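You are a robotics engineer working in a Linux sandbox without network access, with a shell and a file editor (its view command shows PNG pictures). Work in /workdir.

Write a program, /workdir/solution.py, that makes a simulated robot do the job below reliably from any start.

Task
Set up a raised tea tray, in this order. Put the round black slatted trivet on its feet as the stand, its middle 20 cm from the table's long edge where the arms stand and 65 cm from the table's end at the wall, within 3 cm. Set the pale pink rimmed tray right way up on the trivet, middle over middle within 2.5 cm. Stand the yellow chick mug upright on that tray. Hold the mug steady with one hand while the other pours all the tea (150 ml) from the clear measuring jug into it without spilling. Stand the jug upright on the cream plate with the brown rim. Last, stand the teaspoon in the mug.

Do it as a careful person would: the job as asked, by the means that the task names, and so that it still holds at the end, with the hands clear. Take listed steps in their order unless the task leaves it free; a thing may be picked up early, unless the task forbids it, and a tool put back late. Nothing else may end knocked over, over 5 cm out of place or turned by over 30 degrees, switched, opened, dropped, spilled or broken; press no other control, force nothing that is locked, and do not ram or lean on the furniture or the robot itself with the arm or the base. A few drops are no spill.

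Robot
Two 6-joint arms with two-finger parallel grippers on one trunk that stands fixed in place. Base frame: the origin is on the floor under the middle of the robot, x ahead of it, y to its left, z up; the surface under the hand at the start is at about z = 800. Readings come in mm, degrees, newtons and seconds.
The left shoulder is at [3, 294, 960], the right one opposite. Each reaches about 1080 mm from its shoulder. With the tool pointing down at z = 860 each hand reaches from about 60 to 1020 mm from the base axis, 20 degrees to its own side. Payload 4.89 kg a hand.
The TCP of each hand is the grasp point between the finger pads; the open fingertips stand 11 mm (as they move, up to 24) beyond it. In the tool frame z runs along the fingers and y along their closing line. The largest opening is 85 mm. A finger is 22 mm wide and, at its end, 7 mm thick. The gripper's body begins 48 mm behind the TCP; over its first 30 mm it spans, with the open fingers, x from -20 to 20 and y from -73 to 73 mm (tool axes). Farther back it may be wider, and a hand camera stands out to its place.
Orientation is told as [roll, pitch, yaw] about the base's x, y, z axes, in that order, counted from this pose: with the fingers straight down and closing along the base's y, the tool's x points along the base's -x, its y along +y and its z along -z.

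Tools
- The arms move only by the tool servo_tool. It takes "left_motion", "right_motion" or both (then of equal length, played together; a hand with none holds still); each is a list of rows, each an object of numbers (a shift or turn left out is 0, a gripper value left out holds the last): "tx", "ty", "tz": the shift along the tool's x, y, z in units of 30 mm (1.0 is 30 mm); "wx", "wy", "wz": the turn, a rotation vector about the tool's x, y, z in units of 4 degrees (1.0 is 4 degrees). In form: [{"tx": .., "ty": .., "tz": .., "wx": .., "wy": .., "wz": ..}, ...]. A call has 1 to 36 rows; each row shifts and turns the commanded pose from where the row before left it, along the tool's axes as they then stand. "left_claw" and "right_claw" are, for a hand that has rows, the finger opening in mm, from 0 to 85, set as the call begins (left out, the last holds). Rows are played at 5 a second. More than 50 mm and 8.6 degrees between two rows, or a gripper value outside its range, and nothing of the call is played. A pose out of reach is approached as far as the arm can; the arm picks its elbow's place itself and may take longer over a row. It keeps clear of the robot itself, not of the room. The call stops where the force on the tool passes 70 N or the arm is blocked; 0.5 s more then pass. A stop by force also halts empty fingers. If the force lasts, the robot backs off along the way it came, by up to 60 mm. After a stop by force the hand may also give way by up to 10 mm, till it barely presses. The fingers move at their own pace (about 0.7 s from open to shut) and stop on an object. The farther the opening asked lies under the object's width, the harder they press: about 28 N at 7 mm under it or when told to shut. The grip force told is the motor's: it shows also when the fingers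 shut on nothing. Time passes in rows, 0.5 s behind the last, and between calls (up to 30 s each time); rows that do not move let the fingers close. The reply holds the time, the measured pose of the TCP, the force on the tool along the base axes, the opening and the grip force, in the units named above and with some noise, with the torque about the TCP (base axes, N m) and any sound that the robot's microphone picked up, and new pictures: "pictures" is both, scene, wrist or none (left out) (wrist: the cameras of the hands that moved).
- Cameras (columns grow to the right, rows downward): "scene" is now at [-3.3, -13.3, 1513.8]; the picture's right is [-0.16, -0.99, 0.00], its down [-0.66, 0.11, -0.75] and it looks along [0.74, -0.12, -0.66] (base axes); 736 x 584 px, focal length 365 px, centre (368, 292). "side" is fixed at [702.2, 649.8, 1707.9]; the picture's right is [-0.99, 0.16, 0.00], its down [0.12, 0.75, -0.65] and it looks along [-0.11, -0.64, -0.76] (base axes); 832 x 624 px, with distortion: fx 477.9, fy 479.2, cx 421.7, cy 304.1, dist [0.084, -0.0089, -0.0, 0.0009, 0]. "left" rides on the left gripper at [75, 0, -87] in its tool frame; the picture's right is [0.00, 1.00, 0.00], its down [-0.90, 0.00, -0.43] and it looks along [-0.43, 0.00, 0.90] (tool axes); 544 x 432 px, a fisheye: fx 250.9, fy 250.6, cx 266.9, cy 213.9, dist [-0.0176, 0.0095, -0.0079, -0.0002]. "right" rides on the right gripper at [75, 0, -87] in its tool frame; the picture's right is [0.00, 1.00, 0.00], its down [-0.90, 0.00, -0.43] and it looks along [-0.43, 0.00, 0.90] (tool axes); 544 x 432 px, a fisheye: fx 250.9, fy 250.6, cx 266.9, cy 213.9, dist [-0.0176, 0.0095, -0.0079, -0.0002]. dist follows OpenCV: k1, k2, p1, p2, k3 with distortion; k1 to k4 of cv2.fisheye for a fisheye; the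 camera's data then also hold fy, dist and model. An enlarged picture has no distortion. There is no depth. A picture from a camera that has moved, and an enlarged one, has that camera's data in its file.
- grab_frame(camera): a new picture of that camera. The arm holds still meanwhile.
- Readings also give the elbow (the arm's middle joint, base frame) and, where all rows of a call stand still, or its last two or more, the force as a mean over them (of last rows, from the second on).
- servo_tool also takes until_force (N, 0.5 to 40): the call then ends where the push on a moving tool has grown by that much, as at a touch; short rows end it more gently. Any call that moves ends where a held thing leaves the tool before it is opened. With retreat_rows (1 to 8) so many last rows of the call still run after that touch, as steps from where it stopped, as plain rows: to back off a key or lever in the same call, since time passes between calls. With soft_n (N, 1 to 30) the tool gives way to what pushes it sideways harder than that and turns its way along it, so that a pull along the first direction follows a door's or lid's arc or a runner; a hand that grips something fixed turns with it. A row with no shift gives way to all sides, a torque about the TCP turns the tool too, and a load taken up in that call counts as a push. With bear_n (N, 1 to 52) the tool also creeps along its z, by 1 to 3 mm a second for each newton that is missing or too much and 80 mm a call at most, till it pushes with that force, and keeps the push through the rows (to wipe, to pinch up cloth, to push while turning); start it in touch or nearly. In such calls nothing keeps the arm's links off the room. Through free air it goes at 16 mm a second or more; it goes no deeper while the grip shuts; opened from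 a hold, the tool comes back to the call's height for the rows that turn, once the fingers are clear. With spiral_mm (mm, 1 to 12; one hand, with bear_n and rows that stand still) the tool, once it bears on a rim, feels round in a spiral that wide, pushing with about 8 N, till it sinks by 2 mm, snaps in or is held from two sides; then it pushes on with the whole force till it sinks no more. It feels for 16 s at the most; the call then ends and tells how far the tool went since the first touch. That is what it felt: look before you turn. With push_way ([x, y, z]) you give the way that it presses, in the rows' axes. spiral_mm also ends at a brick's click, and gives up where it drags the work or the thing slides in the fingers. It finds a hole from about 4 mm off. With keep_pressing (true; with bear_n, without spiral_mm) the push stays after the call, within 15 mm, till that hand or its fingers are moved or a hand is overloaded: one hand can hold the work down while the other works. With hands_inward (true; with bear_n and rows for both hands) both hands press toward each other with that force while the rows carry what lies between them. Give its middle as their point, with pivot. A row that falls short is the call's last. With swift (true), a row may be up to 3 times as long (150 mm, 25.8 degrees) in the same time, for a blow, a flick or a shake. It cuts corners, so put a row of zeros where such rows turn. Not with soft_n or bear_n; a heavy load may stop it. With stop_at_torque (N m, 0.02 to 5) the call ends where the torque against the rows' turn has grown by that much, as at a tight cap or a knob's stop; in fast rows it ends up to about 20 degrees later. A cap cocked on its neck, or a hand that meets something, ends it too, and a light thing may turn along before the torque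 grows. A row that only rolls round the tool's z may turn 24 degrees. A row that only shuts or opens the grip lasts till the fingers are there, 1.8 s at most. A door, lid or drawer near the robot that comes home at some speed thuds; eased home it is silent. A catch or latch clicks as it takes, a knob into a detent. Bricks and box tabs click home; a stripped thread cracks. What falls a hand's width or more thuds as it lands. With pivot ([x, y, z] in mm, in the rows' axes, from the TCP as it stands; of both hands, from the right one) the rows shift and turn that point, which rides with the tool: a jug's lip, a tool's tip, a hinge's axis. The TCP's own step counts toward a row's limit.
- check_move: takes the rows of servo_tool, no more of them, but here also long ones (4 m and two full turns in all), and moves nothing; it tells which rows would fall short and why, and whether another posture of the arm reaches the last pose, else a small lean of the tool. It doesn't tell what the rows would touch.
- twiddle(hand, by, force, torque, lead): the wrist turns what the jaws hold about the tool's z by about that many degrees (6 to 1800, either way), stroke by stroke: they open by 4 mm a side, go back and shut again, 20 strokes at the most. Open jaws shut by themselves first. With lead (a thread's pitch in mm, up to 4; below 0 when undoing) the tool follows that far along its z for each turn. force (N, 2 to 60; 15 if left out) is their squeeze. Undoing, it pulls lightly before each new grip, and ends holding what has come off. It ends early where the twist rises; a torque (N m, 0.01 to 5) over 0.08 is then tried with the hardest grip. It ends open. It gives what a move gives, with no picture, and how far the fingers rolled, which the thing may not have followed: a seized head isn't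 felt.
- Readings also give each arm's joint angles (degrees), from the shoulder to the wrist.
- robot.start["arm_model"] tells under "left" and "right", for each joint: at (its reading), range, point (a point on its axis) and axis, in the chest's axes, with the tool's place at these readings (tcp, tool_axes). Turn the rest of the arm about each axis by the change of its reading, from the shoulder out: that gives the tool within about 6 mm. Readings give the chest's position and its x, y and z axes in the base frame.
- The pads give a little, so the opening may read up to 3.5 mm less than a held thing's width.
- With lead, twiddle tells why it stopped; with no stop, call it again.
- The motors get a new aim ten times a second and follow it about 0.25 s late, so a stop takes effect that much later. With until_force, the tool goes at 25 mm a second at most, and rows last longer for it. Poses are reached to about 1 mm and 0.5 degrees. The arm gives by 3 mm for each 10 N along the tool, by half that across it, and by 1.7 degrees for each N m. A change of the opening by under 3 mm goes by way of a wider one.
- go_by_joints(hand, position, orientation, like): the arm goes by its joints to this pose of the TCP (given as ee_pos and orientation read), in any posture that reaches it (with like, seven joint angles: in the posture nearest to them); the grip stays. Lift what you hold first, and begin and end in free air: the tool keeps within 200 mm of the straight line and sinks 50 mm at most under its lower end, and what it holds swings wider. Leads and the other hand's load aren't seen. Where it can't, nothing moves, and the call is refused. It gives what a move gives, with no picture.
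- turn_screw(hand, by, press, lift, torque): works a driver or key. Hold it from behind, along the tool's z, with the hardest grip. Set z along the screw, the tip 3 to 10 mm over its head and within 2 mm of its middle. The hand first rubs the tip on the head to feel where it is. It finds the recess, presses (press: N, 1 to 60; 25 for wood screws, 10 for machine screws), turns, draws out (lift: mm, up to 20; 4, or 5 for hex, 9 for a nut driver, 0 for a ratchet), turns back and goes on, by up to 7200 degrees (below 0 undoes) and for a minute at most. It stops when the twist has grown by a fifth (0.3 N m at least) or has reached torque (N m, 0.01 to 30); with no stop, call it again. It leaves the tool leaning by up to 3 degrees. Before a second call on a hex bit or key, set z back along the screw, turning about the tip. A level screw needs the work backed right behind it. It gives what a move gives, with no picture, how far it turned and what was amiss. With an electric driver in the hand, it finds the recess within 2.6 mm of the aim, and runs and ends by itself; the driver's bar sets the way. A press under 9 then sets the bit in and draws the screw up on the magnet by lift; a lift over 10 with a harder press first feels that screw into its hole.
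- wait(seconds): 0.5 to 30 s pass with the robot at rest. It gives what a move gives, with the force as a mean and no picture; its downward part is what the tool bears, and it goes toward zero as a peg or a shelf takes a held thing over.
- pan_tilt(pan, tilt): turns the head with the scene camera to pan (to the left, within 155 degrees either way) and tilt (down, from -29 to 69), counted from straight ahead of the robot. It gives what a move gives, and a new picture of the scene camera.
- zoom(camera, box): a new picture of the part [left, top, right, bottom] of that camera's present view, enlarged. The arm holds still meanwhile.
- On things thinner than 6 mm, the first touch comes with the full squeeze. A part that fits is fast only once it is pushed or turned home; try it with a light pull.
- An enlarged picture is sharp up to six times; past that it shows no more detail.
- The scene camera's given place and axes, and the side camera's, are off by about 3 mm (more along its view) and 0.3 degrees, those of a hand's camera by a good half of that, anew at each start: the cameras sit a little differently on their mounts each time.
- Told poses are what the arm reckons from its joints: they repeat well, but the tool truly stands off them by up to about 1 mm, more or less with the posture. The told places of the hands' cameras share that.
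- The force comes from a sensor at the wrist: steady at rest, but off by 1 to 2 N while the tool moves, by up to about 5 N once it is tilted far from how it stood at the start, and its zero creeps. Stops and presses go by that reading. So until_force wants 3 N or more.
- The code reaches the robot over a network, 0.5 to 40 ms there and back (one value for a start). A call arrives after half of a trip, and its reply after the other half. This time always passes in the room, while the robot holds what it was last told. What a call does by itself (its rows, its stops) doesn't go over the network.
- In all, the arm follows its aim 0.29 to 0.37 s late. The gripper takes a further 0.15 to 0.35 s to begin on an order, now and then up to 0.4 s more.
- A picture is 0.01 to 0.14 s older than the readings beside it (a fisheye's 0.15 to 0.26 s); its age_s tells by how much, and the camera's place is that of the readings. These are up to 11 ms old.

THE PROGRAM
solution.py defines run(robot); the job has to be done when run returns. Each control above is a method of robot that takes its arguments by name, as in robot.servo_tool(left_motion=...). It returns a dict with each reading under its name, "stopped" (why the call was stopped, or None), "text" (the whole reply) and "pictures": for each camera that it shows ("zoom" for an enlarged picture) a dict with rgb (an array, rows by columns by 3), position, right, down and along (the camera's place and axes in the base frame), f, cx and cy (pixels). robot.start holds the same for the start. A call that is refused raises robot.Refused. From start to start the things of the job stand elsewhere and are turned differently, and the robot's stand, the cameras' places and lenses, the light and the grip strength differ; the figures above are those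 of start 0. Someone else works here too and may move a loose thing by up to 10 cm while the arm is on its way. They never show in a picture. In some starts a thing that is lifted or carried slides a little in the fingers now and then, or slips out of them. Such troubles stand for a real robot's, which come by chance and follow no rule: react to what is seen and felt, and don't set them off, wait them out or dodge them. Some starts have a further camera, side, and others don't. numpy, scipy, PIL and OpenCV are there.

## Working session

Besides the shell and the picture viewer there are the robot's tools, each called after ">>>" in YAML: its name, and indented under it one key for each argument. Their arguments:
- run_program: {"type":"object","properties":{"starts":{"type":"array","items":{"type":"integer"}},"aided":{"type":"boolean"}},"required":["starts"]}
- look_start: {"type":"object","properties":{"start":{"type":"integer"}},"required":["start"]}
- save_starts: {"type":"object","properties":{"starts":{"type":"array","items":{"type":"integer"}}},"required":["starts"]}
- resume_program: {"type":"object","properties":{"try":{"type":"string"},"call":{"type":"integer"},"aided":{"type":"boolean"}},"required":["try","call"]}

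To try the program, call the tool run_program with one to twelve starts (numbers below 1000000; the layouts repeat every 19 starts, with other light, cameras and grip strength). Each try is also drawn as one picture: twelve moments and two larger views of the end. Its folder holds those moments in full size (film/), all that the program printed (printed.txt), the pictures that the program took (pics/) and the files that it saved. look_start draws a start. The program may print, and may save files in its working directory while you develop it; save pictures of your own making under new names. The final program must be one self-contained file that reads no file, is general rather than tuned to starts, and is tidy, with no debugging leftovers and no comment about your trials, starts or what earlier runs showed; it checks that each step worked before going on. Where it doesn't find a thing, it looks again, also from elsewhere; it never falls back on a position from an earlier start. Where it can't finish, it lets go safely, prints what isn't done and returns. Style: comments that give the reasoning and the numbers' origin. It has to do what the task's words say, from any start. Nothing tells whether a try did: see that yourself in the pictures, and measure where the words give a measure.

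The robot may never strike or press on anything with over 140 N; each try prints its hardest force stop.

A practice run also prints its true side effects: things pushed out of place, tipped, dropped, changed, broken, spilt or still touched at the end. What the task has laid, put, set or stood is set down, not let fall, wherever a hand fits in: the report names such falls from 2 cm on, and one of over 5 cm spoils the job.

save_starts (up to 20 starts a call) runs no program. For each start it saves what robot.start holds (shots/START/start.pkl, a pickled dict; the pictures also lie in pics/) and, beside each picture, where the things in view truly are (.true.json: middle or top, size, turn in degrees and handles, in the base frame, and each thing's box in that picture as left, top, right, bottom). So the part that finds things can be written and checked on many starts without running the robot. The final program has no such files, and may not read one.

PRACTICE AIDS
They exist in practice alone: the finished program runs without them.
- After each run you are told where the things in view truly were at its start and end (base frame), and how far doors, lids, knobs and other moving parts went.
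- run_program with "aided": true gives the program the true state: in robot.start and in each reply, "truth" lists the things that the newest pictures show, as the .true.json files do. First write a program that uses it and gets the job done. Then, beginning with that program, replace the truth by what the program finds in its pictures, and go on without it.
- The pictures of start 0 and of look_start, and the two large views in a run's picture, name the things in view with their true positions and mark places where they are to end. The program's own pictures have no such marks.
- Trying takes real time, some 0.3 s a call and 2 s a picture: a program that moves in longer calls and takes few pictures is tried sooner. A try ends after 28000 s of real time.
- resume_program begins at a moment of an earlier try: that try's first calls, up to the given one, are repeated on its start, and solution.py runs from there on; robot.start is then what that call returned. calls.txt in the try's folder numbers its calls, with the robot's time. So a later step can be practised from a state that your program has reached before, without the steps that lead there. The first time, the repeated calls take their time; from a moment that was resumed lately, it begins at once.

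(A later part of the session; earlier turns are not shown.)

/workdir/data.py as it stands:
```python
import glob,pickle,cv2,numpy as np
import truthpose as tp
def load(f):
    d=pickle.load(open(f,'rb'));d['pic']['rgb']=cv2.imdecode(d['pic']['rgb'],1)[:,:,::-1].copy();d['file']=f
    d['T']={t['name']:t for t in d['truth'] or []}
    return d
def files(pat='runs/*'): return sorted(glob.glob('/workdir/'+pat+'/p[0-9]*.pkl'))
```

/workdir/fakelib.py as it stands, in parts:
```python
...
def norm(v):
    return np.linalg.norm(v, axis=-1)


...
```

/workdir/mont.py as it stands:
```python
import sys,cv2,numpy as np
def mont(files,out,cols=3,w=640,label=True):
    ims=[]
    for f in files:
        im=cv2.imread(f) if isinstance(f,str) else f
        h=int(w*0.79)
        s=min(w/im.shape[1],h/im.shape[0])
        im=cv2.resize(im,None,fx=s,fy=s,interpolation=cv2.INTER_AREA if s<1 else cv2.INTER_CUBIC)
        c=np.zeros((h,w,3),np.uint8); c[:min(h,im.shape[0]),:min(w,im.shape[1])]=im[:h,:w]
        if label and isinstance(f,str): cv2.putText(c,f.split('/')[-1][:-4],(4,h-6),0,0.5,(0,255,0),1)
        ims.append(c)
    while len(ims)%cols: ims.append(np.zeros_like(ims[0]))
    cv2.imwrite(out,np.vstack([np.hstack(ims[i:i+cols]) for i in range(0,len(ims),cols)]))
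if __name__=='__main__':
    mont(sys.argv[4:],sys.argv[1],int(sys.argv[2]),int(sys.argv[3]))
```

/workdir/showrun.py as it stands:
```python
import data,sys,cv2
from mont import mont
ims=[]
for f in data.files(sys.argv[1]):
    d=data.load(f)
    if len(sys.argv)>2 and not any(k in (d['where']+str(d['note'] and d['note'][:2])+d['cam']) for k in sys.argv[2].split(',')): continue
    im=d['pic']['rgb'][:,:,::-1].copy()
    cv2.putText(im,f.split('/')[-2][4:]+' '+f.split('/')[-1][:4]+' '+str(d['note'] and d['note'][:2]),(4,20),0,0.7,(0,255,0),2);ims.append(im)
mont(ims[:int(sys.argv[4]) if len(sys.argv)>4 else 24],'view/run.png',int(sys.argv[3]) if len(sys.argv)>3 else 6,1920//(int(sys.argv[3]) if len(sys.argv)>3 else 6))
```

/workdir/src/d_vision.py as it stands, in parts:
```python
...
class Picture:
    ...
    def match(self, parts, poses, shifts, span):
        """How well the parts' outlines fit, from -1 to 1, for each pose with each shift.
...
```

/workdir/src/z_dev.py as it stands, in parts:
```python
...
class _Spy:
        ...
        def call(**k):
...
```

```bash
cd /workdir; grep -n "trivet (" runs/018_start101/log.txt | head; cat > movers.py <<'E'
import sys,glob,re,numpy as np
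for run in sorted(glob.glob('runs/'+sys.argv[1])):
    try: L=open(run+'/log.txt').read().split('\n')
    except: continue
    last={};call='';pend=[];out=[]
    for i,l in enumerate(L):
        if re.match(r' *\d+ ',l): call=l
        m=re.match(r' +([a-z ]+) \(\[(.*?)\], (\S+), (\d+)',l)
        if m:
            c=np.array([float(x) for x in m[2].split(',')]);n=m[1]
            if n in last and np.linalg.norm((c-last[n])[:2])>12:
                held=any('@@' in x and x.split()[1] in n for x in L[i:i+6])
                if not held and not ('push_trivet' in call and 'reach_for' not in call and 'travel' not in call): out.append(f"{n} {np.round(c-last[n])} @ {' '.join(call.split()[:3])}")
            last[n]=c
    if out: print(run[5:],out)
E
python movers.py '*'; cat runs/018*/printed.txt | grep Trying | sort | uniq -c | cut -c1-200; grep -c . runs/01[3-8]*/calls.txt | wc -l
```

```text
2:        trivet ([279.0, 219.0, 809.0], -176.0, 0, [800.0, 818.0])
50:        trivet ([322.0, 152.0, 809.0], -178.0, 0, [800.0, 818.0])
52:        trivet ([375.0, 74.0, 809.0], -179.0, 0, [800.0, 818.0])
013_start0 ['small tray [ 48. 485.  24.] @ 26 59.5 tray_step>move>set_down>carry', 'chick mug [-73. 250.  30.] @ 40 91.0 mug_step>move>set_down>carry', 'shiitake mushroom [ 36.   4. -13.] @ 40 91.0 mug_step>move>set_down>carry', 'courgette piece [ 6. 43. 33.] @ 40 91.0 mug_step>move>set_down>carry', 'shiitake mushroom [ -6.  60. -30.] @ 40 91.0 mug_step>move>set_down>carry', 'chick mug [-108.  222.    0.] @ 41 96.5 mug_step>move>set_down>carry', 'shiitake mushroom [-30. -64.  43.] @ 41 96.5 mug_step>move>set_down>carry', 'spatula [52. 11.  1.] @ 47 109.7 pour_step>inspect>travel', 'spatula [-52. -11.  -1.] @ 48 109.7 pour_step>inspect>measure', 'spatula [52. 11.  1.] @ 48 109.7 pour_step>inspect>measure',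 'shiitake mushroom [ 30.  64. -43.] @ 49 112.8 pour_step>inspect>travel', 'shiitake mushroom [  6. -60.  30.] @ 49 112.8 pour_step>inspect>travel', 'courgette piece [ -6. -43. -33.] @ 49 112.8 pour_step>inspect>travel', 'shiitake mushroom [ 22.  32. -23.] @ 49 112.8 pour_step>inspect>travel', 'shiitake mushroom [-58. -36.  36.] @ 50 112.8 pour_step>inspect>measure', 'courgette piece [ 6. 43. 33.] @ 50 112.8 pour_step>inspect>measure', 'shiitake mushroom [ 30.  64. -43.] @ 50 112.8 pour_step>inspect>measure', 'shiitake mushroom [  6. -60.  30.] @ 50 112.8 pour_step>inspect>measure', 'courgette piece [ -6. -43. -33.] @ 50 112.8 pour_step>inspect>measure', 'shiitake mushroom [ 22.  32. -23.] @ 50 112.8 pour_step>inspect>measure', 'shiitake mushroom [-58. -36.  36.] @ 53 129.7 pour_step>move_to_hand>move>take>close_on>travel', 'courgette piece [ 6. 43. 33.] @ 53 129.7 pour_step>move_to_hand>move>take>close_on>travel', 'shiitake mushroom [ 30.  64. -43.] @ 53 129.7 pour_step>move_to_hand>move>take>close_on>travel', 'shiitake mushroom [  6. -60.  30.] @ 53 129.7 pour_step>move_to_hand>move>take>close_on>travel', 'courgette piece [ -6. -43. -33.] @ 53 129.7 pour_step>move_to_hand>move>take>close_on>travel', 'shiitake mushroom [ 22.  32. -23.] @ 53 129.7 pour_step>move_to_hand>move>take>close_on>travel', 'shiitake mushroom [-58. -36.  36.] @ 54 129.7 pour_step>move_to_hand>move>take>close_on>confirm>measure', 'courgette piece [ 6. 43. 33.] @ 54 129.7 pour_step>move_to_hand>move>take>close_on>confirm>measure', 'shiitake mushroom [ 30.  64. -43.] @ 54 129.7 pour_step>move_to_hand>move>take>close_on>confirm>measure', 'shiitake mushroom [  6. -60.  30.] @ 54 129.7 pour_step>move_to_hand>move>take>close_on>confirm>measure', 'courgette piece [ -6. -43. -33.] @ 54 129.7 pour_step>move_to_hand>move>take>close_on>confirm>measure',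 'shiitake mushroom [ 22.  32. -23.] @ 54 129.7 pour_step>move_to_hand>move>take>close_on>confirm>measure', 'shiitake mushroom [-58. -36.  36.] @ 55 132.7 pour_step>move_to_hand>move>take>close_on', 'courgette piece [ 6. 43. 33.] @ 55 132.7 pour_step>move_to_hand>move>take>close_on', 'shiitake mushroom [ 30.  64. -43.] @ 55 132.7 pour_step>move_to_hand>move>take>close_on', 'shiitake mushroom [  6. -60.  30.] @ 55 132.7 pour_step>move_to_hand>move>take>close_on', 'courgette piece [ -6. -43. -33.] @ 55 132.7 pour_step>move_to_hand>move>take>close_on', 'shiitake mushroom [ 22.  32. -23.] @ 55 132.7 pour_step>move_to_hand>move>take>close_on', 'shiitake mushroom [-58. -36.  36.] @ 56 134.4 pour_step>move_to_hand>move>take>close_on>go', 'courgette piece [ 6. 43. 33.] @ 56 134.4 pour_step>move_to_hand>move>take>close_on>go', 'shiitake mushroom [ 30.  64. -43.] @ 56 134.4 pour_step>move_to_hand>move>take>close_on>go', 'shiitake mushroom [  6. -60.  30.] @ 56 134.4 pour_step>move_to_hand>move>take>close_on>go', 'courgette piece [ -6. -43. -33.] @ 56 134.4 pour_step>move_to_hand>move>take>close_on>go', 'shiitake mushroom [ 22.  32. -23.] @ 56 134.4 pour_step>move_to_hand>move>take>close_on>go', 'shiitake mushroom [-58. -36.  36.] @ 57 137.7 pour_step>move_to_hand>move>take>close_on>feel>go', 'courgette piece [ 6. 43. 33.] @ 57 137.7 pour_step>move_to_hand>move>take>close_on>feel>go', 'shiitake mushroom [ 30.  64. -43.] @ 57 137.7 pour_step>move_to_hand>move>take>close_on>feel>go', 'shiitake mushroom [  6. -60.  30.] @ 57 137.7 pour_step>move_to_hand>move>take>close_on>feel>go', 'courgette piece [ -6. -43. -33.] @ 57 137.7 pour_step>move_to_hand>move>take>close_on>feel>go', 'shiitake mushroom [ 22.  32. -23.] @ 57 137.7 pour_step>move_to_hand>move>take>close_on>feel>go', 'shiitake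 mushroom [-58. -36.  36.] @ 58 140.6 pour_step>move_to_hand>move>take>close_on>set_fingers', 'courgette piece [ 6. 43. 33.] @ 58 140.6 pour_step>move_to_hand>move>take>close_on>set_fingers', 'shiitake mushroom [ 30.  64. -43.] @ 58 140.6 pour_step>move_to_hand>move>take>close_on>set_fingers', 'shiitake mushroom [  6. -60.  30.] @ 58 140.6 pour_step>move_to_hand>move>take>close_on>set_fingers', 'courgette piece [ -6. -43. -33.] @ 58 140.6 pour_step>move_to_hand>move>take>close_on>set_fingers', 'shiitake mushroom [ 22.  32. -23.] @ 58 140.6 pour_step>move_to_hand>move>take>close_on>set_fingers', 'measuring jug [-45.  15.  12.] @ 59 145.9 pour_step>move_to_hand>move>set_down>carry', 'spatula [-52. -11.  -1.] @ 59 145.9 pour_step>move_to_hand>move>set_down>carry', 'shiitake mushroom [-58. -36.  36.] @ 59 145.9 pour_step>move_to_hand>move>set_down>carry', 'shiitake mushroom [ 30.  64. -43.] @ 59 145.9 pour_step>move_to_hand>move>set_down>carry', 'courgette piece [ 6. 43. 33.] @ 59 145.9 pour_step>move_to_hand>move>set_down>carry', 'shiitake mushroom [  6. -60.  30.] @ 59 145.9 pour_step>move_to_hand>move>set_down>carry', 'courgette piece [ -6. -43. -33.] @ 59 145.9 pour_step>move_to_hand>move>set_down>carry', 'shiitake mushroom [-36.  -4.  13.] @ 60 147.8 pour_step>move_to_hand>move>set_down>feel>go', 'shiitake mushroom [ 30.  64. -43.] @ 60 147.8 pour_step>move_to_hand>move>set_down>feel>go', 'courgette piece [ 6. 43. 33.] @ 60 147.8 pour_step>move_to_hand>move>set_down>feel>go', 'shiitake mushroom [  6. -60.  30.] @ 60 147.8 pour_step>move_to_hand>move>set_down>feel>go', 'courgette piece [ -6. -43. -33.] @ 60 147.8 pour_step>move_to_hand>move>set_down>feel>go', 'shiitake mushroom [-36.  -4.  13.] @ 61 150.7 pour_step>move_to_hand>move>set_down>let_go>set_fingers', 'shiitake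 mushroom [ 30.  64. -43.] @ 61 150.7 pour_step>move_to_hand>move>set_down>let_go>set_fingers', 'courgette piece [ 6. 43. 33.] @ 61 150.7 pour_step>move_to_hand>move>set_down>let_go>set_fingers', 'shiitake mushroom [  6. -60.  30.] @ 61 150.7 pour_step>move_to_hand>move>set_down>let_go>set_fingers', 'courgette piece [ -6. -43. -33.] @ 61 150.7 pour_step>move_to_hand>move>set_down>let_go>set_fingers', 'shiitake mushroom [-36.  -4.  13.] @ 62 152.8 pour_step>move_to_hand>move>set_down>let_go>go', 'courgette piece [ 6. 43. 33.] @ 62 152.8 pour_step>move_to_hand>move>set_down>let_go>go', 'shiitake mushroom [ 30.  64. -43.] @ 62 152.8 pour_step>move_to_hand>move>set_down>let_go>go', 'shiitake mushroom [  6. -60.  30.] @ 62 152.8 pour_step>move_to_hand>move>set_down>let_go>go', 'courgette piece [ -6. -43. -33.] @ 62 152.8 pour_step>move_to_hand>move>set_down>let_go>go', 'spatula [52. 11.  1.] @ 63 154.9 pour_step>inspect>travel', 'spatula [-52. -11.  -1.] @ 64 154.9 pour_step>inspect>measure', 'spatula [52. 11.  1.] @ 64 154.9 pour_step>inspect>measure', 'shiitake mushroom [-36.  -4.  13.] @ 65 157.3 pour_step>inspect>travel', 'courgette piece [ 6. 43. 33.] @ 65 157.3 pour_step>inspect>travel', 'shiitake mushroom [ 30.  64. -43.] @ 65 157.3 pour_step>inspect>travel', 'shiitake mushroom [  6. -60.  30.] @ 65 157.3 pour_step>inspect>travel', 'courgette piece [ -6. -43. -33.] @ 65 157.3 pour_step>inspect>travel', 'shiitake mushroom [ 22.  32. -23.] @ 65 157.3 pour_step>inspect>travel', 'shiitake mushroom [-58. -36.  36.] @ 66 157.3 pour_step>inspect>measure', 'courgette piece [ 6. 43. 33.] @ 66 157.3 pour_step>inspect>measure', 'shiitake mushroom [ 30.  64. -43.] @ 66 157.3 pour_step>inspect>measure', 'shiitake mushroom [  6. -60.  30.] @ 66 157.3 pour_step>inspect>measure', 'courgette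 piece [ -6. -43. -33.] @ 66 157.3 pour_step>inspect>measure', 'shiitake mushroom [ 22.  32. -23.] @ 66 157.3 pour_step>inspect>measure', 'spatula [-52. -11.  -1.] @ 76 187.4 pour_step>take>close_on>travel', 'spatula [52. 11.  1.] @ 76 187.4 pour_step>take>close_on>travel', 'shiitake mushroom [-28.  28.  -7.] @ 76 187.4 pour_step>take>close_on>travel', 'shiitake mushroom [-30. -64.  43.] @ 76 187.4 pour_step>take>close_on>travel', 'courgette piece [ 6. 43. 33.] @ 76 187.4 pour_step>take>close_on>travel', 'spatula [-52. -11.  -1.] @ 77 187.4 pour_step>take>close_on>confirm>measure', 'spatula [52. 11.  1.] @ 77 187.4 pour_step>take>close_on>confirm>measure', 'shiitake mushroom [ 30.  64. -43.] @ 77 187.4 pour_step>take>close_on>confirm>measure', 'shiitake mushroom [-30. -64.  43.] @ 77 187.4 pour_step>take>close_on>confirm>measure', 'spatula [-52. -11.  -1.] @ 78 190.0 pour_step>take>close_on', 'spatula [52. 11.  1.] @ 78 190.0 pour_step>take>close_on', 'shiitake mushroom [ 30.  64. -43.] @ 78 190.0 pour_step>take>close_on', 'shiitake mushroom [-30. -64.  43.] @ 78 190.0 pour_step>take>close_on', 'spatula [-52. -11.  -1.] @ 79 191.7 pour_step>take>close_on>go', 'spatula [52. 11.  1.] @ 79 191.7 pour_step>take>close_on>go', 'shiitake mushroom [ 30.  64. -43.] @ 79 191.7 pour_step>take>close_on>go', 'shiitake mushroom [-30. -64.  43.] @ 79 191.7 pour_step>take>close_on>go', 'spatula [-52. -11.  -1.] @ 80 195.0 pour_step>take>close_on>feel>go', 'spatula [52. 11.  1.] @ 80 195.0 pour_step>take>close_on>feel>go', 'shiitake mushroom [ 30.  64. -43.] @ 80 195.0 pour_step>take>close_on>feel>go', 'shiitake mushroom [-30. -64.  43.] @ 80 195.0 pour_step>take>close_on>feel>go', 'spatula [-52. -11.  -1.] @ 81 197.9 pour_step>take>close_on>set_fingers', 'spatula [52. 11.  1.] @ 81 197.9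 pour_step>take>close_on>set_fingers', 'shiitake mushroom [ 30.  64. -43.] @ 81 197.9 pour_step>take>close_on>set_fingers', 'shiitake mushroom [-30. -64.  43.] @ 81 197.9 pour_step>take>close_on>set_fingers', 'measuring jug [-90.  64.  67.] @ 82 201.2 pour_step>carry', 'spatula [-52. -11.  -1.] @ 82 201.2 pour_step>carry', 'spatula [52. 11.  1.] @ 82 201.2 pour_step>carry', 'shiitake mushroom [ 30.  64. -43.] @ 82 201.2 pour_step>carry', 'shiitake mushroom [-30. -64.  43.] @ 82 201.2 pour_step>carry', 'measuring jug [-41. -40.  56.] @ 83 206.5 pour_step', 'measuring jug [-16. -18.  38.] @ 84 213.8 pour_step', 'measuring jug [-24. -27.  26.] @ 85 221.1 pour_step', 'measuring jug [ 52.  53. -47.] @ 87 229.5 pour_step', 'measuring jug [ 29.  28. -71.] @ 88 234.2 pour_step', 'spatula [-52. -11.  -1.] @ 88 234.2 pour_step', 'spatula [52. 11.  1.] @ 88 234.2 pour_step', 'shiitake mushroom [ 30.  64. -43.] @ 88 234.2 pour_step', 'shiitake mushroom [-30. -64.  43.] @ 88 234.2 pour_step', 'measuring jug [ 68. 182. -54.] @ 89 237.7 jug_step>set_down>carry', 'spatula [-52. -11.  -1.] @ 89 237.7 jug_step>set_down>carry', 'spatula [52. 11.  1.] @ 89 237.7 jug_step>set_down>carry', 'spatula [-52. -11.  -1.] @ 90 239.4 jug_step>set_down>feel>go', 'spatula [52. 11.  1.] @ 90 239.4 jug_step>set_down>feel>go', 'spatula [-52. -11.  -1.] @ 91 242.1 jug_step>set_down>let_go>set_fingers', 'spatula [52. 11.  1.] @ 91 242.1 jug_step>set_down>let_go>set_fingers', 'spatula [-52. -11.  -1.] @ 92 244.2 jug_step>set_down>let_go>go', 'spatula [52. 11.  1.] @ 92 244.2 jug_step>set_down>let_go>go', 'spatula [-52. -11.  -1.] @ 93 246.9 jug_step>let_go>set_fingers', 'spatula [52. 11.  1.] @ 93 246.9 jug_step>let_go>set_fingers', 'spatula [-52. -11.  -1.] @ 94 249.0 jug_step>let_go>go', 'spatula [52. 11.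  1.] @ 94 249.0 jug_step>let_go>go', 'spatula [-52. -11.  -1.] @ 95 253.1 jug_step>park>travel', 'spatula [52. 11.  1.] @ 95 253.1 jug_step>park>travel', 'spatula [-52. -11.  -1.] @ 96 255.8 jug_step>inspect>travel', 'shiitake mushroom [ 36.   4. -13.] @ 101 266.3 spoon_step>inspect>travel', 'shiitake mushroom [ -6.  60. -30.] @ 101 266.3 spoon_step>inspect>travel', 'courgette piece [ -6. -43. -33.] @ 101 266.3 spoon_step>inspect>travel', 'shiitake mushroom [ 28. -28.   7.] @ 101 266.3 spoon_step>inspect>travel', 'shiitake mushroom [-58. -36.  36.] @ 102 266.3 spoon_step>inspect>measure', 'courgette piece [ 6. 43. 33.] @ 102 266.3 spoon_step>inspect>measure', 'shiitake mushroom [ 36.   4. -13.] @ 102 266.3 spoon_step>inspect>measure', 'shiitake mushroom [ -6.  60. -30.] @ 102 266.3 spoon_step>inspect>measure', 'courgette piece [ -6. -43. -33.] @ 102 266.3 spoon_step>inspect>measure', 'shiitake mushroom [ 28. -28.   7.] @ 102 266.3 spoon_step>inspect>measure', 'shiitake mushroom [-58. -36.  36.] @ 103 271.3 spoon_step>move_to_hand>move>take>close_on>travel', 'shiitake mushroom [ 36.   4. -13.] @ 103 271.3 spoon_step>move_to_hand>move>take>close_on>travel', 'courgette piece [ 6. 43. 33.] @ 103 271.3 spoon_step>move_to_hand>move>take>close_on>travel', 'shiitake mushroom [ -6.  60. -30.] @ 103 271.3 spoon_step>move_to_hand>move>take>close_on>travel', 'shiitake mushroom [ 28. -28.   7.] @ 103 271.3 spoon_step>move_to_hand>move>take>close_on>travel', 'shiitake mushroom [-58. -36.  36.] @ 104 271.3 spoon_step>move_to_hand>move>take>close_on>confirm>measure', 'shiitake mushroom [ 36.   4. -13.] @ 104 271.3 spoon_step>move_to_hand>move>take>close_on>confirm>measure', 'courgette piece [ -6. -43. -33.] @ 104 271.3 spoon_step>move_to_hand>move>take>close_on>confirm>measure', 'courgette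 piece [ 6. 43. 33.] @ 104 271.3 spoon_step>move_to_hand>move>take>close_on>confirm>measure', 'shiitake mushroom [ -6.  60. -30.] @ 104 271.3 spoon_step>move_to_hand>move>take>close_on>confirm>measure', 'shiitake mushroom [ 28. -28.   7.] @ 104 271.3 spoon_step>move_to_hand>move>take>close_on>confirm>measure', 'shiitake mushroom [-58. -36.  36.] @ 105 274.2 spoon_step>move_to_hand>move>take>close_on', 'shiitake mushroom [ 36.   4. -13.] @ 105 274.2 spoon_step>move_to_hand>move>take>close_on', 'courgette piece [ -6. -43. -33.] @ 105 274.2 spoon_step>move_to_hand>move>take>close_on', 'courgette piece [ 6. 43. 33.] @ 105 274.2 spoon_step>move_to_hand>move>take>close_on', 'shiitake mushroom [ -6.  60. -30.] @ 105 274.2 spoon_step>move_to_hand>move>take>close_on', 'shiitake mushroom [ 28. -28.   7.] @ 105 274.2 spoon_step>move_to_hand>move>take>close_on', 'shiitake mushroom [-58. -36.  36.] @ 106 276.1 spoon_step>move_to_hand>move>take>close_on>go', 'courgette piece [ -6. -43. -33.] @ 106 276.1 spoon_step>move_to_hand>move>take>close_on>go', 'shiitake mushroom [ 36.   4. -13.] @ 106 276.1 spoon_step>move_to_hand>move>take>close_on>go', 'shiitake mushroom [ -6.  60. -30.] @ 106 276.1 spoon_step>move_to_hand>move>take>close_on>go', 'courgette piece [ 6. 43. 33.] @ 106 276.1 spoon_step>move_to_hand>move>take>close_on>go', 'shiitake mushroom [ 28. -28.   7.] @ 106 276.1 spoon_step>move_to_hand>move>take>close_on>go', 'shiitake mushroom [-58. -36.  36.] @ 107 278.6 spoon_step>move_to_hand>move>take>close_on>feel>go', 'courgette piece [ -6. -43. -33.] @ 107 278.6 spoon_step>move_to_hand>move>take>close_on>feel>go', 'shiitake mushroom [ 36.   4. -13.] @ 107 278.6 spoon_step>move_to_hand>move>take>close_on>feel>go', 'shiitake mushroom [ -6.  60. -30.] @ 107 278.6 spoon_step>move_to_hand>move>take>close_on>feel>go',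 'courgette piece [ 6. 43. 33.] @ 107 278.6 spoon_step>move_to_hand>move>take>close_on>feel>go', 'shiitake mushroom [ 28. -28.   7.] @ 107 278.6 spoon_step>move_to_hand>move>take>close_on>feel>go', 'shiitake mushroom [-58. -36.  36.] @ 108 279.9 spoon_step>move_to_hand>move>take>close_on>go', 'courgette piece [ -6. -43. -33.] @ 108 279.9 spoon_step>move_to_hand>move>take>close_on>go', 'shiitake mushroom [ 36.   4. -13.] @ 108 279.9 spoon_step>move_to_hand>move>take>close_on>go', 'shiitake mushroom [ -6.  60. -30.] @ 108 279.9 spoon_step>move_to_hand>move>take>close_on>go', 'courgette piece [ 6. 43. 33.] @ 108 279.9 spoon_step>move_to_hand>move>take>close_on>go', 'shiitake mushroom [ 28. -28.   7.] @ 108 279.9 spoon_step>move_to_hand>move>take>close_on>go', 'shiitake mushroom [-58. -36.  36.] @ 109 282.8 spoon_step>move_to_hand>move>take>close_on>set_fingers', 'courgette piece [ -6. -43. -33.] @ 109 282.8 spoon_step>move_to_hand>move>take>close_on>set_fingers', 'shiitake mushroom [ 36.   4. -13.] @ 109 282.8 spoon_step>move_to_hand>move>take>close_on>set_fingers', 'shiitake mushroom [ -6.  60. -30.] @ 109 282.8 spoon_step>move_to_hand>move>take>close_on>set_fingers', 'courgette piece [ 6. 43. 33.] @ 109 282.8 spoon_step>move_to_hand>move>take>close_on>set_fingers', 'shiitake mushroom [ 28. -28.   7.] @ 109 282.8 spoon_step>move_to_hand>move>take>close_on>set_fingers', 'shiitake mushroom [-58. -36.  36.] @ 110 288.1 spoon_step>move_to_hand>move>set_down>carry', 'courgette piece [ -6. -43. -33.] @ 110 288.1 spoon_step>move_to_hand>move>set_down>carry', 'shiitake mushroom [ 36.   4. -13.] @ 110 288.1 spoon_step>move_to_hand>move>set_down>carry', 'shiitake mushroom [ -6.  60. -30.] @ 110 288.1 spoon_step>move_to_hand>move>set_down>carry', 'courgette piece [ 6. 43. 33.] @ 110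 288.1 spoon_step>move_to_hand>move>set_down>carry', 'shiitake mushroom [ 28. -28.   7.] @ 110 288.1 spoon_step>move_to_hand>move>set_down>carry', 'shiitake mushroom [-58. -36.  36.] @ 111 289.9 spoon_step>move_to_hand>move>set_down>feel>go', 'courgette piece [ -6. -43. -33.] @ 111 289.9 spoon_step>move_to_hand>move>set_down>feel>go', 'shiitake mushroom [ 36.   4. -13.] @ 111 289.9 spoon_step>move_to_hand>move>set_down>feel>go', 'shiitake mushroom [ -6.  60. -30.] @ 111 289.9 spoon_step>move_to_hand>move>set_down>feel>go', 'courgette piece [ 6. 43. 33.] @ 111 289.9 spoon_step>move_to_hand>move>set_down>feel>go', 'shiitake mushroom [ 28. -28.   7.] @ 111 289.9 spoon_step>move_to_hand>move>set_down>feel>go', 'shiitake mushroom [-58. -36.  36.] @ 112 292.8 spoon_step>move_to_hand>move>set_down>let_go>set_fingers', 'courgette piece [ -6. -43. -33.] @ 112 292.8 spoon_step>move_to_hand>move>set_down>let_go>set_fingers', 'shiitake mushroom [ 36.   4. -13.] @ 112 292.8 spoon_step>move_to_hand>move>set_down>let_go>set_fingers', 'shiitake mushroom [ -6.  60. -30.] @ 112 292.8 spoon_step>move_to_hand>move>set_down>let_go>set_fingers', 'courgette piece [ 6. 43. 33.] @ 112 292.8 spoon_step>move_to_hand>move>set_down>let_go>set_fingers', 'shiitake mushroom [ 28. -28.   7.] @ 112 292.8 spoon_step>move_to_hand>move>set_down>let_go>set_fingers', 'shiitake mushroom [-58. -36.  36.] @ 113 294.9 spoon_step>move_to_hand>move>set_down>let_go>go', 'shiitake mushroom [ 36.   4. -13.] @ 113 294.9 spoon_step>move_to_hand>move>set_down>let_go>go', 'courgette piece [ -6. -43. -33.] @ 113 294.9 spoon_step>move_to_hand>move>set_down>let_go>go', 'courgette piece [ 6. 43. 33.] @ 113 294.9 spoon_step>move_to_hand>move>set_down>let_go>go', 'shiitake mushroom [ -6.  60. -30.] @ 113 294.9 spoon_step>move_to_hand>move>set_down>let_go>go',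 'shiitake mushroom [ 28. -28.   7.] @ 113 294.9 spoon_step>move_to_hand>move>set_down>let_go>go', 'shiitake mushroom [-58. -36.  36.] @ 117 307.5 spoon_step>inspect>travel', 'shiitake mushroom [ 36.   4. -13.] @ 117 307.5 spoon_step>inspect>travel', 'shiitake mushroom [ -6.  60. -30.] @ 117 307.5 spoon_step>inspect>travel', 'courgette piece [ -6. -43. -33.] @ 117 307.5 spoon_step>inspect>travel', 'shiitake mushroom [ 28. -28.   7.] @ 117 307.5 spoon_step>inspect>travel', 'shiitake mushroom [-58. -36.  36.] @ 118 307.5 spoon_step>inspect>measure', 'courgette piece [ 6. 43. 33.] @ 118 307.5 spoon_step>inspect>measure', 'shiitake mushroom [ 36.   4. -13.] @ 118 307.5 spoon_step>inspect>measure', 'shiitake mushroom [ -6.  60. -30.] @ 118 307.5 spoon_step>inspect>measure', 'courgette piece [ -6. -43. -33.] @ 118 307.5 spoon_step>inspect>measure', 'shiitake mushroom [ 28. -28.   7.] @ 118 307.5 spoon_step>inspect>measure', 'shiitake mushroom [-58. -36.  36.] @ 119 315.1 spoon_step>take>close_on>travel', 'shiitake mushroom [ 36.   4. -13.] @ 119 315.1 spoon_step>take>close_on>travel', 'courgette piece [ 6. 43. 33.] @ 119 315.1 spoon_step>take>close_on>travel', 'shiitake mushroom [ -6.  60. -30.] @ 119 315.1 spoon_step>take>close_on>travel', 'shiitake mushroom [ 28. -28.   7.] @ 119 315.1 spoon_step>take>close_on>travel', 'shiitake mushroom [-58. -36.  36.] @ 120 315.1 spoon_step>take>close_on>confirm>measure', 'courgette piece [ -6. -43. -33.] @ 120 315.1 spoon_step>take>close_on>confirm>measure', 'shiitake mushroom [ 36.   4. -13.] @ 120 315.1 spoon_step>take>close_on>confirm>measure', 'courgette piece [ 6. 43. 33.] @ 120 315.1 spoon_step>take>close_on>confirm>measure', 'shiitake mushroom [ -6.  60. -30.] @ 120 315.1 spoon_step>take>close_on>confirm>measure', 'shiitake mushroom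 [ 28. -28.   7.] @ 120 315.1 spoon_step>take>close_on>confirm>measure', 'shiitake mushroom [-58. -36.  36.] @ 121 318.1 spoon_step>take>close_on', 'courgette piece [ -6. -43. -33.] @ 121 318.1 spoon_step>take>close_on', 'shiitake mushroom [ 36.   4. -13.] @ 121 318.1 spoon_step>take>close_on', 'courgette piece [ 6. 43. 33.] @ 121 318.1 spoon_step>take>close_on', 'shiitake mushroom [ -6.  60. -30.] @ 121 318.1 spoon_step>take>close_on', 'shiitake mushroom [ 28. -28.   7.] @ 121 318.1 spoon_step>take>close_on', 'shiitake mushroom [-58. -36.  36.] @ 122 320.6 spoon_step>take>close_on>go', 'courgette piece [ -6. -43. -33.] @ 122 320.6 spoon_step>take>close_on>go', 'shiitake mushroom [ 36.   4. -13.] @ 122 320.6 spoon_step>take>close_on>go', 'shiitake mushroom [ -6.  60. -30.] @ 122 320.6 spoon_step>take>close_on>go', 'courgette piece [ 6. 43. 33.] @ 122 320.6 spoon_step>take>close_on>go', 'shiitake mushroom [ 28. -28.   7.] @ 122 320.6 spoon_step>take>close_on>go', 'shiitake mushroom [-58. -36.  36.] @ 123 323.1 spoon_step>take>close_on>feel>go', 'courgette piece [ -6. -43. -33.] @ 123 323.1 spoon_step>take>close_on>feel>go', 'shiitake mushroom [ 36.   4. -13.] @ 123 323.1 spoon_step>take>close_on>feel>go', 'shiitake mushroom [ -6.  60. -30.] @ 123 323.1 spoon_step>take>close_on>feel>go', 'courgette piece [ 6. 43. 33.] @ 123 323.1 spoon_step>take>close_on>feel>go', 'shiitake mushroom [ 28. -28.   7.] @ 123 323.1 spoon_step>take>close_on>feel>go', 'shiitake mushroom [-58. -36.  36.] @ 124 324.4 spoon_step>take>close_on>go', 'courgette piece [ -6. -43. -33.] @ 124 324.4 spoon_step>take>close_on>go', 'shiitake mushroom [ 36.   4. -13.] @ 124 324.4 spoon_step>take>close_on>go', 'shiitake mushroom [ -6.  60. -30.] @ 124 324.4 spoon_step>take>close_on>go', 'courgette piece [ 6. 43.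 33.] @ 124 324.4 spoon_step>take>close_on>go', 'shiitake mushroom [ 28. -28.   7.] @ 124 324.4 spoon_step>take>close_on>go', 'shiitake mushroom [-58. -36.  36.] @ 125 327.7 spoon_step>take>close_on>set_fingers', 'courgette piece [ -6. -43. -33.] @ 125 327.7 spoon_step>take>close_on>set_fingers', 'shiitake mushroom [ 36.   4. -13.] @ 125 327.7 spoon_step>take>close_on>set_fingers', 'shiitake mushroom [ -6.  60. -30.] @ 125 327.7 spoon_step>take>close_on>set_fingers', 'courgette piece [ 6. 43. 33.] @ 125 327.7 spoon_step>take>close_on>set_fingers', 'shiitake mushroom [ 28. -28.   7.] @ 125 327.7 spoon_step>take>close_on>set_fingers', 'shiitake mushroom [-58. -36.  36.] @ 126 329.6 spoon_step>go', 'courgette piece [ -6. -43. -33.] @ 126 329.6 spoon_step>go', 'shiitake mushroom [ 36.   4. -13.] @ 126 329.6 spoon_step>go', 'shiitake mushroom [ -6.  60. -30.] @ 126 329.6 spoon_step>go', 'courgette piece [ 6. 43. 33.] @ 126 329.6 spoon_step>go', 'shiitake mushroom [ 28. -28.   7.] @ 126 329.6 spoon_step>go', 'teaspoon [-198.  107.  190.] @ 127 336.7 spoon_step>travel']
< truncated lines 5-9 >
...oon [-209.  150.  189.] @ 113 302.4 spoon>travel']
014_start4 ['small tray [ 37. 314.  24.] @ 27 61.2 tray>move>set_down>carry', 'chick mug [-149.  567.   29.] @ 42 100.8 mug>move>set_down>carry', 'chick mug [ 10. -14.   6.] @ 54 127.3 mug>move>set_down>carry', 'measuring jug [50. 78. 12.] @ 72 178.4 pour>move>set_down>carry', 'measuring jug [-181.   98.   68.] @ 95 235.0 pour>carry', 'measuring jug [-30. -51.  55.] @ 96 240.3 pour', 'measuring jug [-10. -19.  36.] @ 97 247.6 pour', 'measuring jug [-17. -29.  26.] @ 98 254.9 pour', 'measuring jug [ 37.  64. -46.] @ 100 263.3 pour', 'measuring jug [ 20.  36. -70.] @ 101 268.0 pour', 'measuring jug [134. 125. -56.] @ 102 271.3 jug>set_down>carry',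 'teaspoon [-209.  366.  184.] @ 124 323.3 spoon>travel']
014_start6 ['small tray [ 43. 254.  24.] @ 27 56.6 tray>move>set_down>carry', 'chick mug [-37. 266.  20.] @ 42 92.2 mug>move>set_down>carry', 'small tray [-61. 178.  -8.] @ 43 96.6 mug>move>set_down>carry', 'chick mug [-74. 291.  11.] @ 43 96.6 mug>move>set_down>carry', 'measuring jug [-1. 21. 21.] @ 61 141.5 pour>move>set_down>carry', 'measuring jug [20.  2. -9.] @ 62 146.4 pour>move>set_down>carry', 'measuring jug [-163.  116.   65.] @ 85 201.5 pour>carry', 'measuring jug [-29. -51.  56.] @ 86 206.8 pour', 'measuring jug [-10. -20.  38.] @ 87 214.0 pour', 'measuring jug [-18. -33.  27.] @ 88 221.3 pour', 'measuring jug [ 38.  65. -47.] @ 90 229.7 pour', 'measuring jug [ 19.  35. -72.] @ 91 234.3 pour', 'measuring jug [104. 124. -50.] @ 92 238.3 jug>set_down>carry', 'teaspoon [-271.  372.  184.] @ 115 299.5 spoon>travel']
014_start8 ['small tray [100. 277.  24.] @ 27 61.1 tray>move>set_down>carry', 'chick mug [-16. 545.  30.] @ 42 104.6 mug>move>set_down>carry', 'measuring jug [-11.  64.   7.] @ 60 153.3 pour>move>set_down>carry', 'measuring jug [-155.  231.   67.] @ 84 218.5 pour>carry', 'measuring jug [-28. -49.  56.] @ 85 223.8 pour', 'measuring jug [-11. -21.  39.] @ 86 231.0 pour', 'measuring jug [-17. -32.  27.] @ 87 238.3 pour', 'measuring jug [ 36.  64. -47.] @ 89 246.7 pour', 'measuring jug [ 21.  35. -72.] @ 90 251.4 pour', 'measuring jug [ 41. 105. -55.] @ 91 254.1 jug>set_down>carry', 'teaspoon [-180.   61.   12.] @ 113 310.6 spoon>move>set_down>carry', 'teaspoon [ 44. 322. 189.] @ 130 354.1 spoon>travel']
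014_start9 ['small tray [ 96. 314.  22.] @ 26 54.2 tray>move>set_down>carry', 'chick mug [-185.  503.   32.] @ 41 95.2 mug>move>set_down>carry', 'measuring jug [-239.  136.   68.] @ 67 161.9 pour>carry', 'measuring jug [  0. -58.  55.] @ 68 167.2 pour', 'measuring jug [  1. -23.  39.] @ 69 174.5 pour', 'measuring jug [  2. -36.  26.] @ 70 181.8 pour', 'measuring jug [ -1.  74. -46.] @ 72 190.2 pour', 'measuring jug [  1.  40. -70.] @ 73 194.9 pour', 'measuring jug [247. 215. -55.] @ 74 199.6 jug>set_down>carry', 'teaspoon [-273.  273.  191.] @ 96 253.5 spoon>travel']
015_start12 ['small tray [-82. 280.  25.] @ 47 98.7 tray>move>set_down>carry', 'chick mug [-319.  376.   29.] @ 66 136.6 mug>move>set_down>carry', 'measuring jug [-2. 20.  6.] @ 89 193.6 pour>move>set_down>carry', 'measuring jug [-160.  171.   55.] @ 116 251.2 pour>carry', 'measuring jug [-29. -51.  55.] @ 119 258.5 pour>tip_jug', 'measuring jug [-11. -21.  38.] @ 120 265.8 pour>tip_jug', 'measuring jug [-16. -32.  27.] @ 121 273.1 pour>tip_jug', 'measuring jug [ 36.  64. -47.] @ 123 281.4 pour>tip_jug', 'measuring jug [ 21.  36. -70.] @ 124 286.1 pour>tip_jug', 'measuring jug [138. 105. -41.] @ 128 291.3 jug>set_down>carry', 'teaspoon [-122.    0.    7.] @ 158 362.1 spoon>move>set_down>carry', 'teaspoon [-197.  188.  185.] @ 178 402.6 spoon>travel']
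015_start2 ['small tray [ 89. 384.  26.] @ 37 75.1 tray>move>set_down>carry', 'chick mug [-245.  385.   23.] @ 56 113.2 mug>move>set_down>carry', 'measuring jug [-57.  24. -17.] @ 79 170.8 pour>move>set_down>carry', 'measuring jug [-122.  139.   53.] @ 106 228.3 pour>carry', 'measuring jug [-29. -50.  56.] @ 109 235.7 pour>tip_jug', 'measuring jug [-11. -20.  38.] @ 110 242.9 pour>tip_jug', 'measuring jug [-17. -32.  26.] @ 111 250.3 pour>tip_jug', 'measuring jug [ 37.  64. -47.] @ 113 258.7 pour>tip_jug', 'measuring jug [ 22.  35. -70.] @ 114 263.4 pour>tip_jug', 'measuring jug [157. 142. -41.] @ 118 269.0 jug>set_down>carry', 'teaspoon [-97. 232. 183.] @ 167 378.4 spoon>travel']
015_start7 ['small tray [ 42. 267.  25.] @ 49 102.6 tray>move>set_down>carry', 'chick mug [-194.  441.   28.] @ 68 143.2 mug>move>set_down>carry', 'measuring jug [-55.  62.   6.] @ 91 201.0 pour>move>set_down>carry', 'measuring jug [-198.   92.   54.] @ 120 271.3 pour>carry', 'measuring jug [-15. -57.  55.] @ 123 278.6 pour>tip_jug', 'measuring jug [ -5. -23.  37.] @ 124 285.9 pour>tip_jug', 'measuring jug [ -7. -35.  27.] @ 125 293.1 pour>tip_jug', 'measuring jug [ 18.  72. -46.] @ 127 301.4 pour>tip_jug', 'measuring jug [ 11.  40. -70.] @ 128 306.1 pour>tip_jug', 'measuring jug [158. 206. -42.] @ 132 312.1 jug>set_down>carry', 'teaspoon [-189.  287.  184.] @ 182 423.6 spoon>travel']
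018_start105 ['trivet [66. 57.  0.] @ 15 31.4 trivet>push_trivet>reach_for>feel']
      1 Trying to put the trivet in its place: the trivet is no longer seen where it was.
      7 Trying to set the tray on the trivet: the fingers met something on their way to the tray.
      1 Trying to set the tray on the trivet: the left arm stopped: stopped in row 16 (left hand): the held thing left the tool; the commanded pose is now the measured one.
      1 Trying to set the tray on the trivet: the right arm stopped: stopped in row 6 (right hand): the held thing left the tool; the commanded pose is now the measured one.
      1 Trying to stand the spoon in the mug: the right arm stopped: stopped in row 10 (right hand): the held thing left the tool; the commanded pose is now the measured one.
      1 Trying to stand the spoon in the mug: the right arm stopped: stopped in row 11 (right hand): the held thing left the tool; the commanded pose is now the measured one.
      1 Trying to stand the spoon in the mug: the right arm stopped: stopped in row 5 (right hand): the held thing left the tool; the commanded pose is now the measured one.
      1 Trying to stand the spoon in the mug: the spoon is not between the fingers (gap 0.0 mm).
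47
```

```bash
cd /workdir; grep -h -A1 "check_load>from_hand" runs/01[58]*/log.txt | grep '## recheck' | awk '{print $3,$4,$5,$6,$7}' | sort | awk '{printf "%s; ", $0}'; echo; python showrun.py '018_start10[0-4]' check_load 6 24
```

```text
mug [0.26 0.21] True False; mug [0.26 0.23] True False; mug [0.33 0. ] True; mug [0.38 0.13] True False; mug [0.38 0.2 ] True; mug [0.42 0.2 ] True; mug [0.43 0.15] True False; mug [0.47 0.16] True False; plate [0.18 0.18] False False; plate [0.21 0.15] True False; plate [0.23 0. ] True; plate [0.23 0. ] True; plate [0.23 0.16] True False; plate [0.25 0. ] True; plate [0.26 0. ] True; plate [0.26 0. ] True; plate [0.26 0.16] True False; tray [0.31 0.26] True False; tray [0.47 0.26] True False; tray [0.5 0. ] True; tray [0.5 0. ] True; tray [0.53 0. ] True; tray [0.55 0.15] True False; tray [0.56 0.31] True False; tray [0.57 0. ] True; trivet [0.02 0.21] False False; trivet [0.03 0.13] False False; trivet [0.03 0.15] False False; trivet [0.04 0.2 ] False; trivet [0.06 0.22] False False; trivet [0.07 0.11] False False; trivet [0.07 0.18] False False; trivet [0.07 0.2 ] False; trivet [0.08 0.2 ] False; Traceback (most recent call last):
  File "/workdir/showrun.py", line 9, in <module>
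    mont(ims[:int(sys.argv[4]) if len(sys.argv)>4 else 24],'view/run.png',int(sys.argv[3]) if len(sys.argv)>3 else 6,1920//(int(sys.argv[3]) if len(sys.argv)>3 else 6))
    ~~~~^^^^^^^^^^^^^^^^^^^^^^^^^^^^^^^^^^^^^^^^^^^^^^^^^^^^^^^^^^^^^^^^^^^^^^^^^^^^^^^^^^^^^^^^^^^^^^^^^^^^^^^^^^^^^^^^^^^^^^^^^^^^^^^^^^^^^^^^^^^^^^^^^^^^^^^^^^^^^^^^
  File "/workdir/mont.py", line 13, in mont
    cv2.imwrite(out,np.vstack([np.hstack(ims[i:i+cols]) for i in range(0,len(ims),cols)]))
                    ~~~~~~~~~^^^^^^^^^^^^^^^^^^^^^^^^^^^^^^^^^^^^^^^^^^^^^^^^^^^^^^^^^^^^
    return _nx.concatenate(arrs, 0, dtype=dtype, casting=casting)
           ~~~~~~~~~~~~~~~^^^^^^^^^^^^^^^^^^^^^^^^^^^^^^^^^^^^^^^
ValueError: need at least one array to concatenate
```

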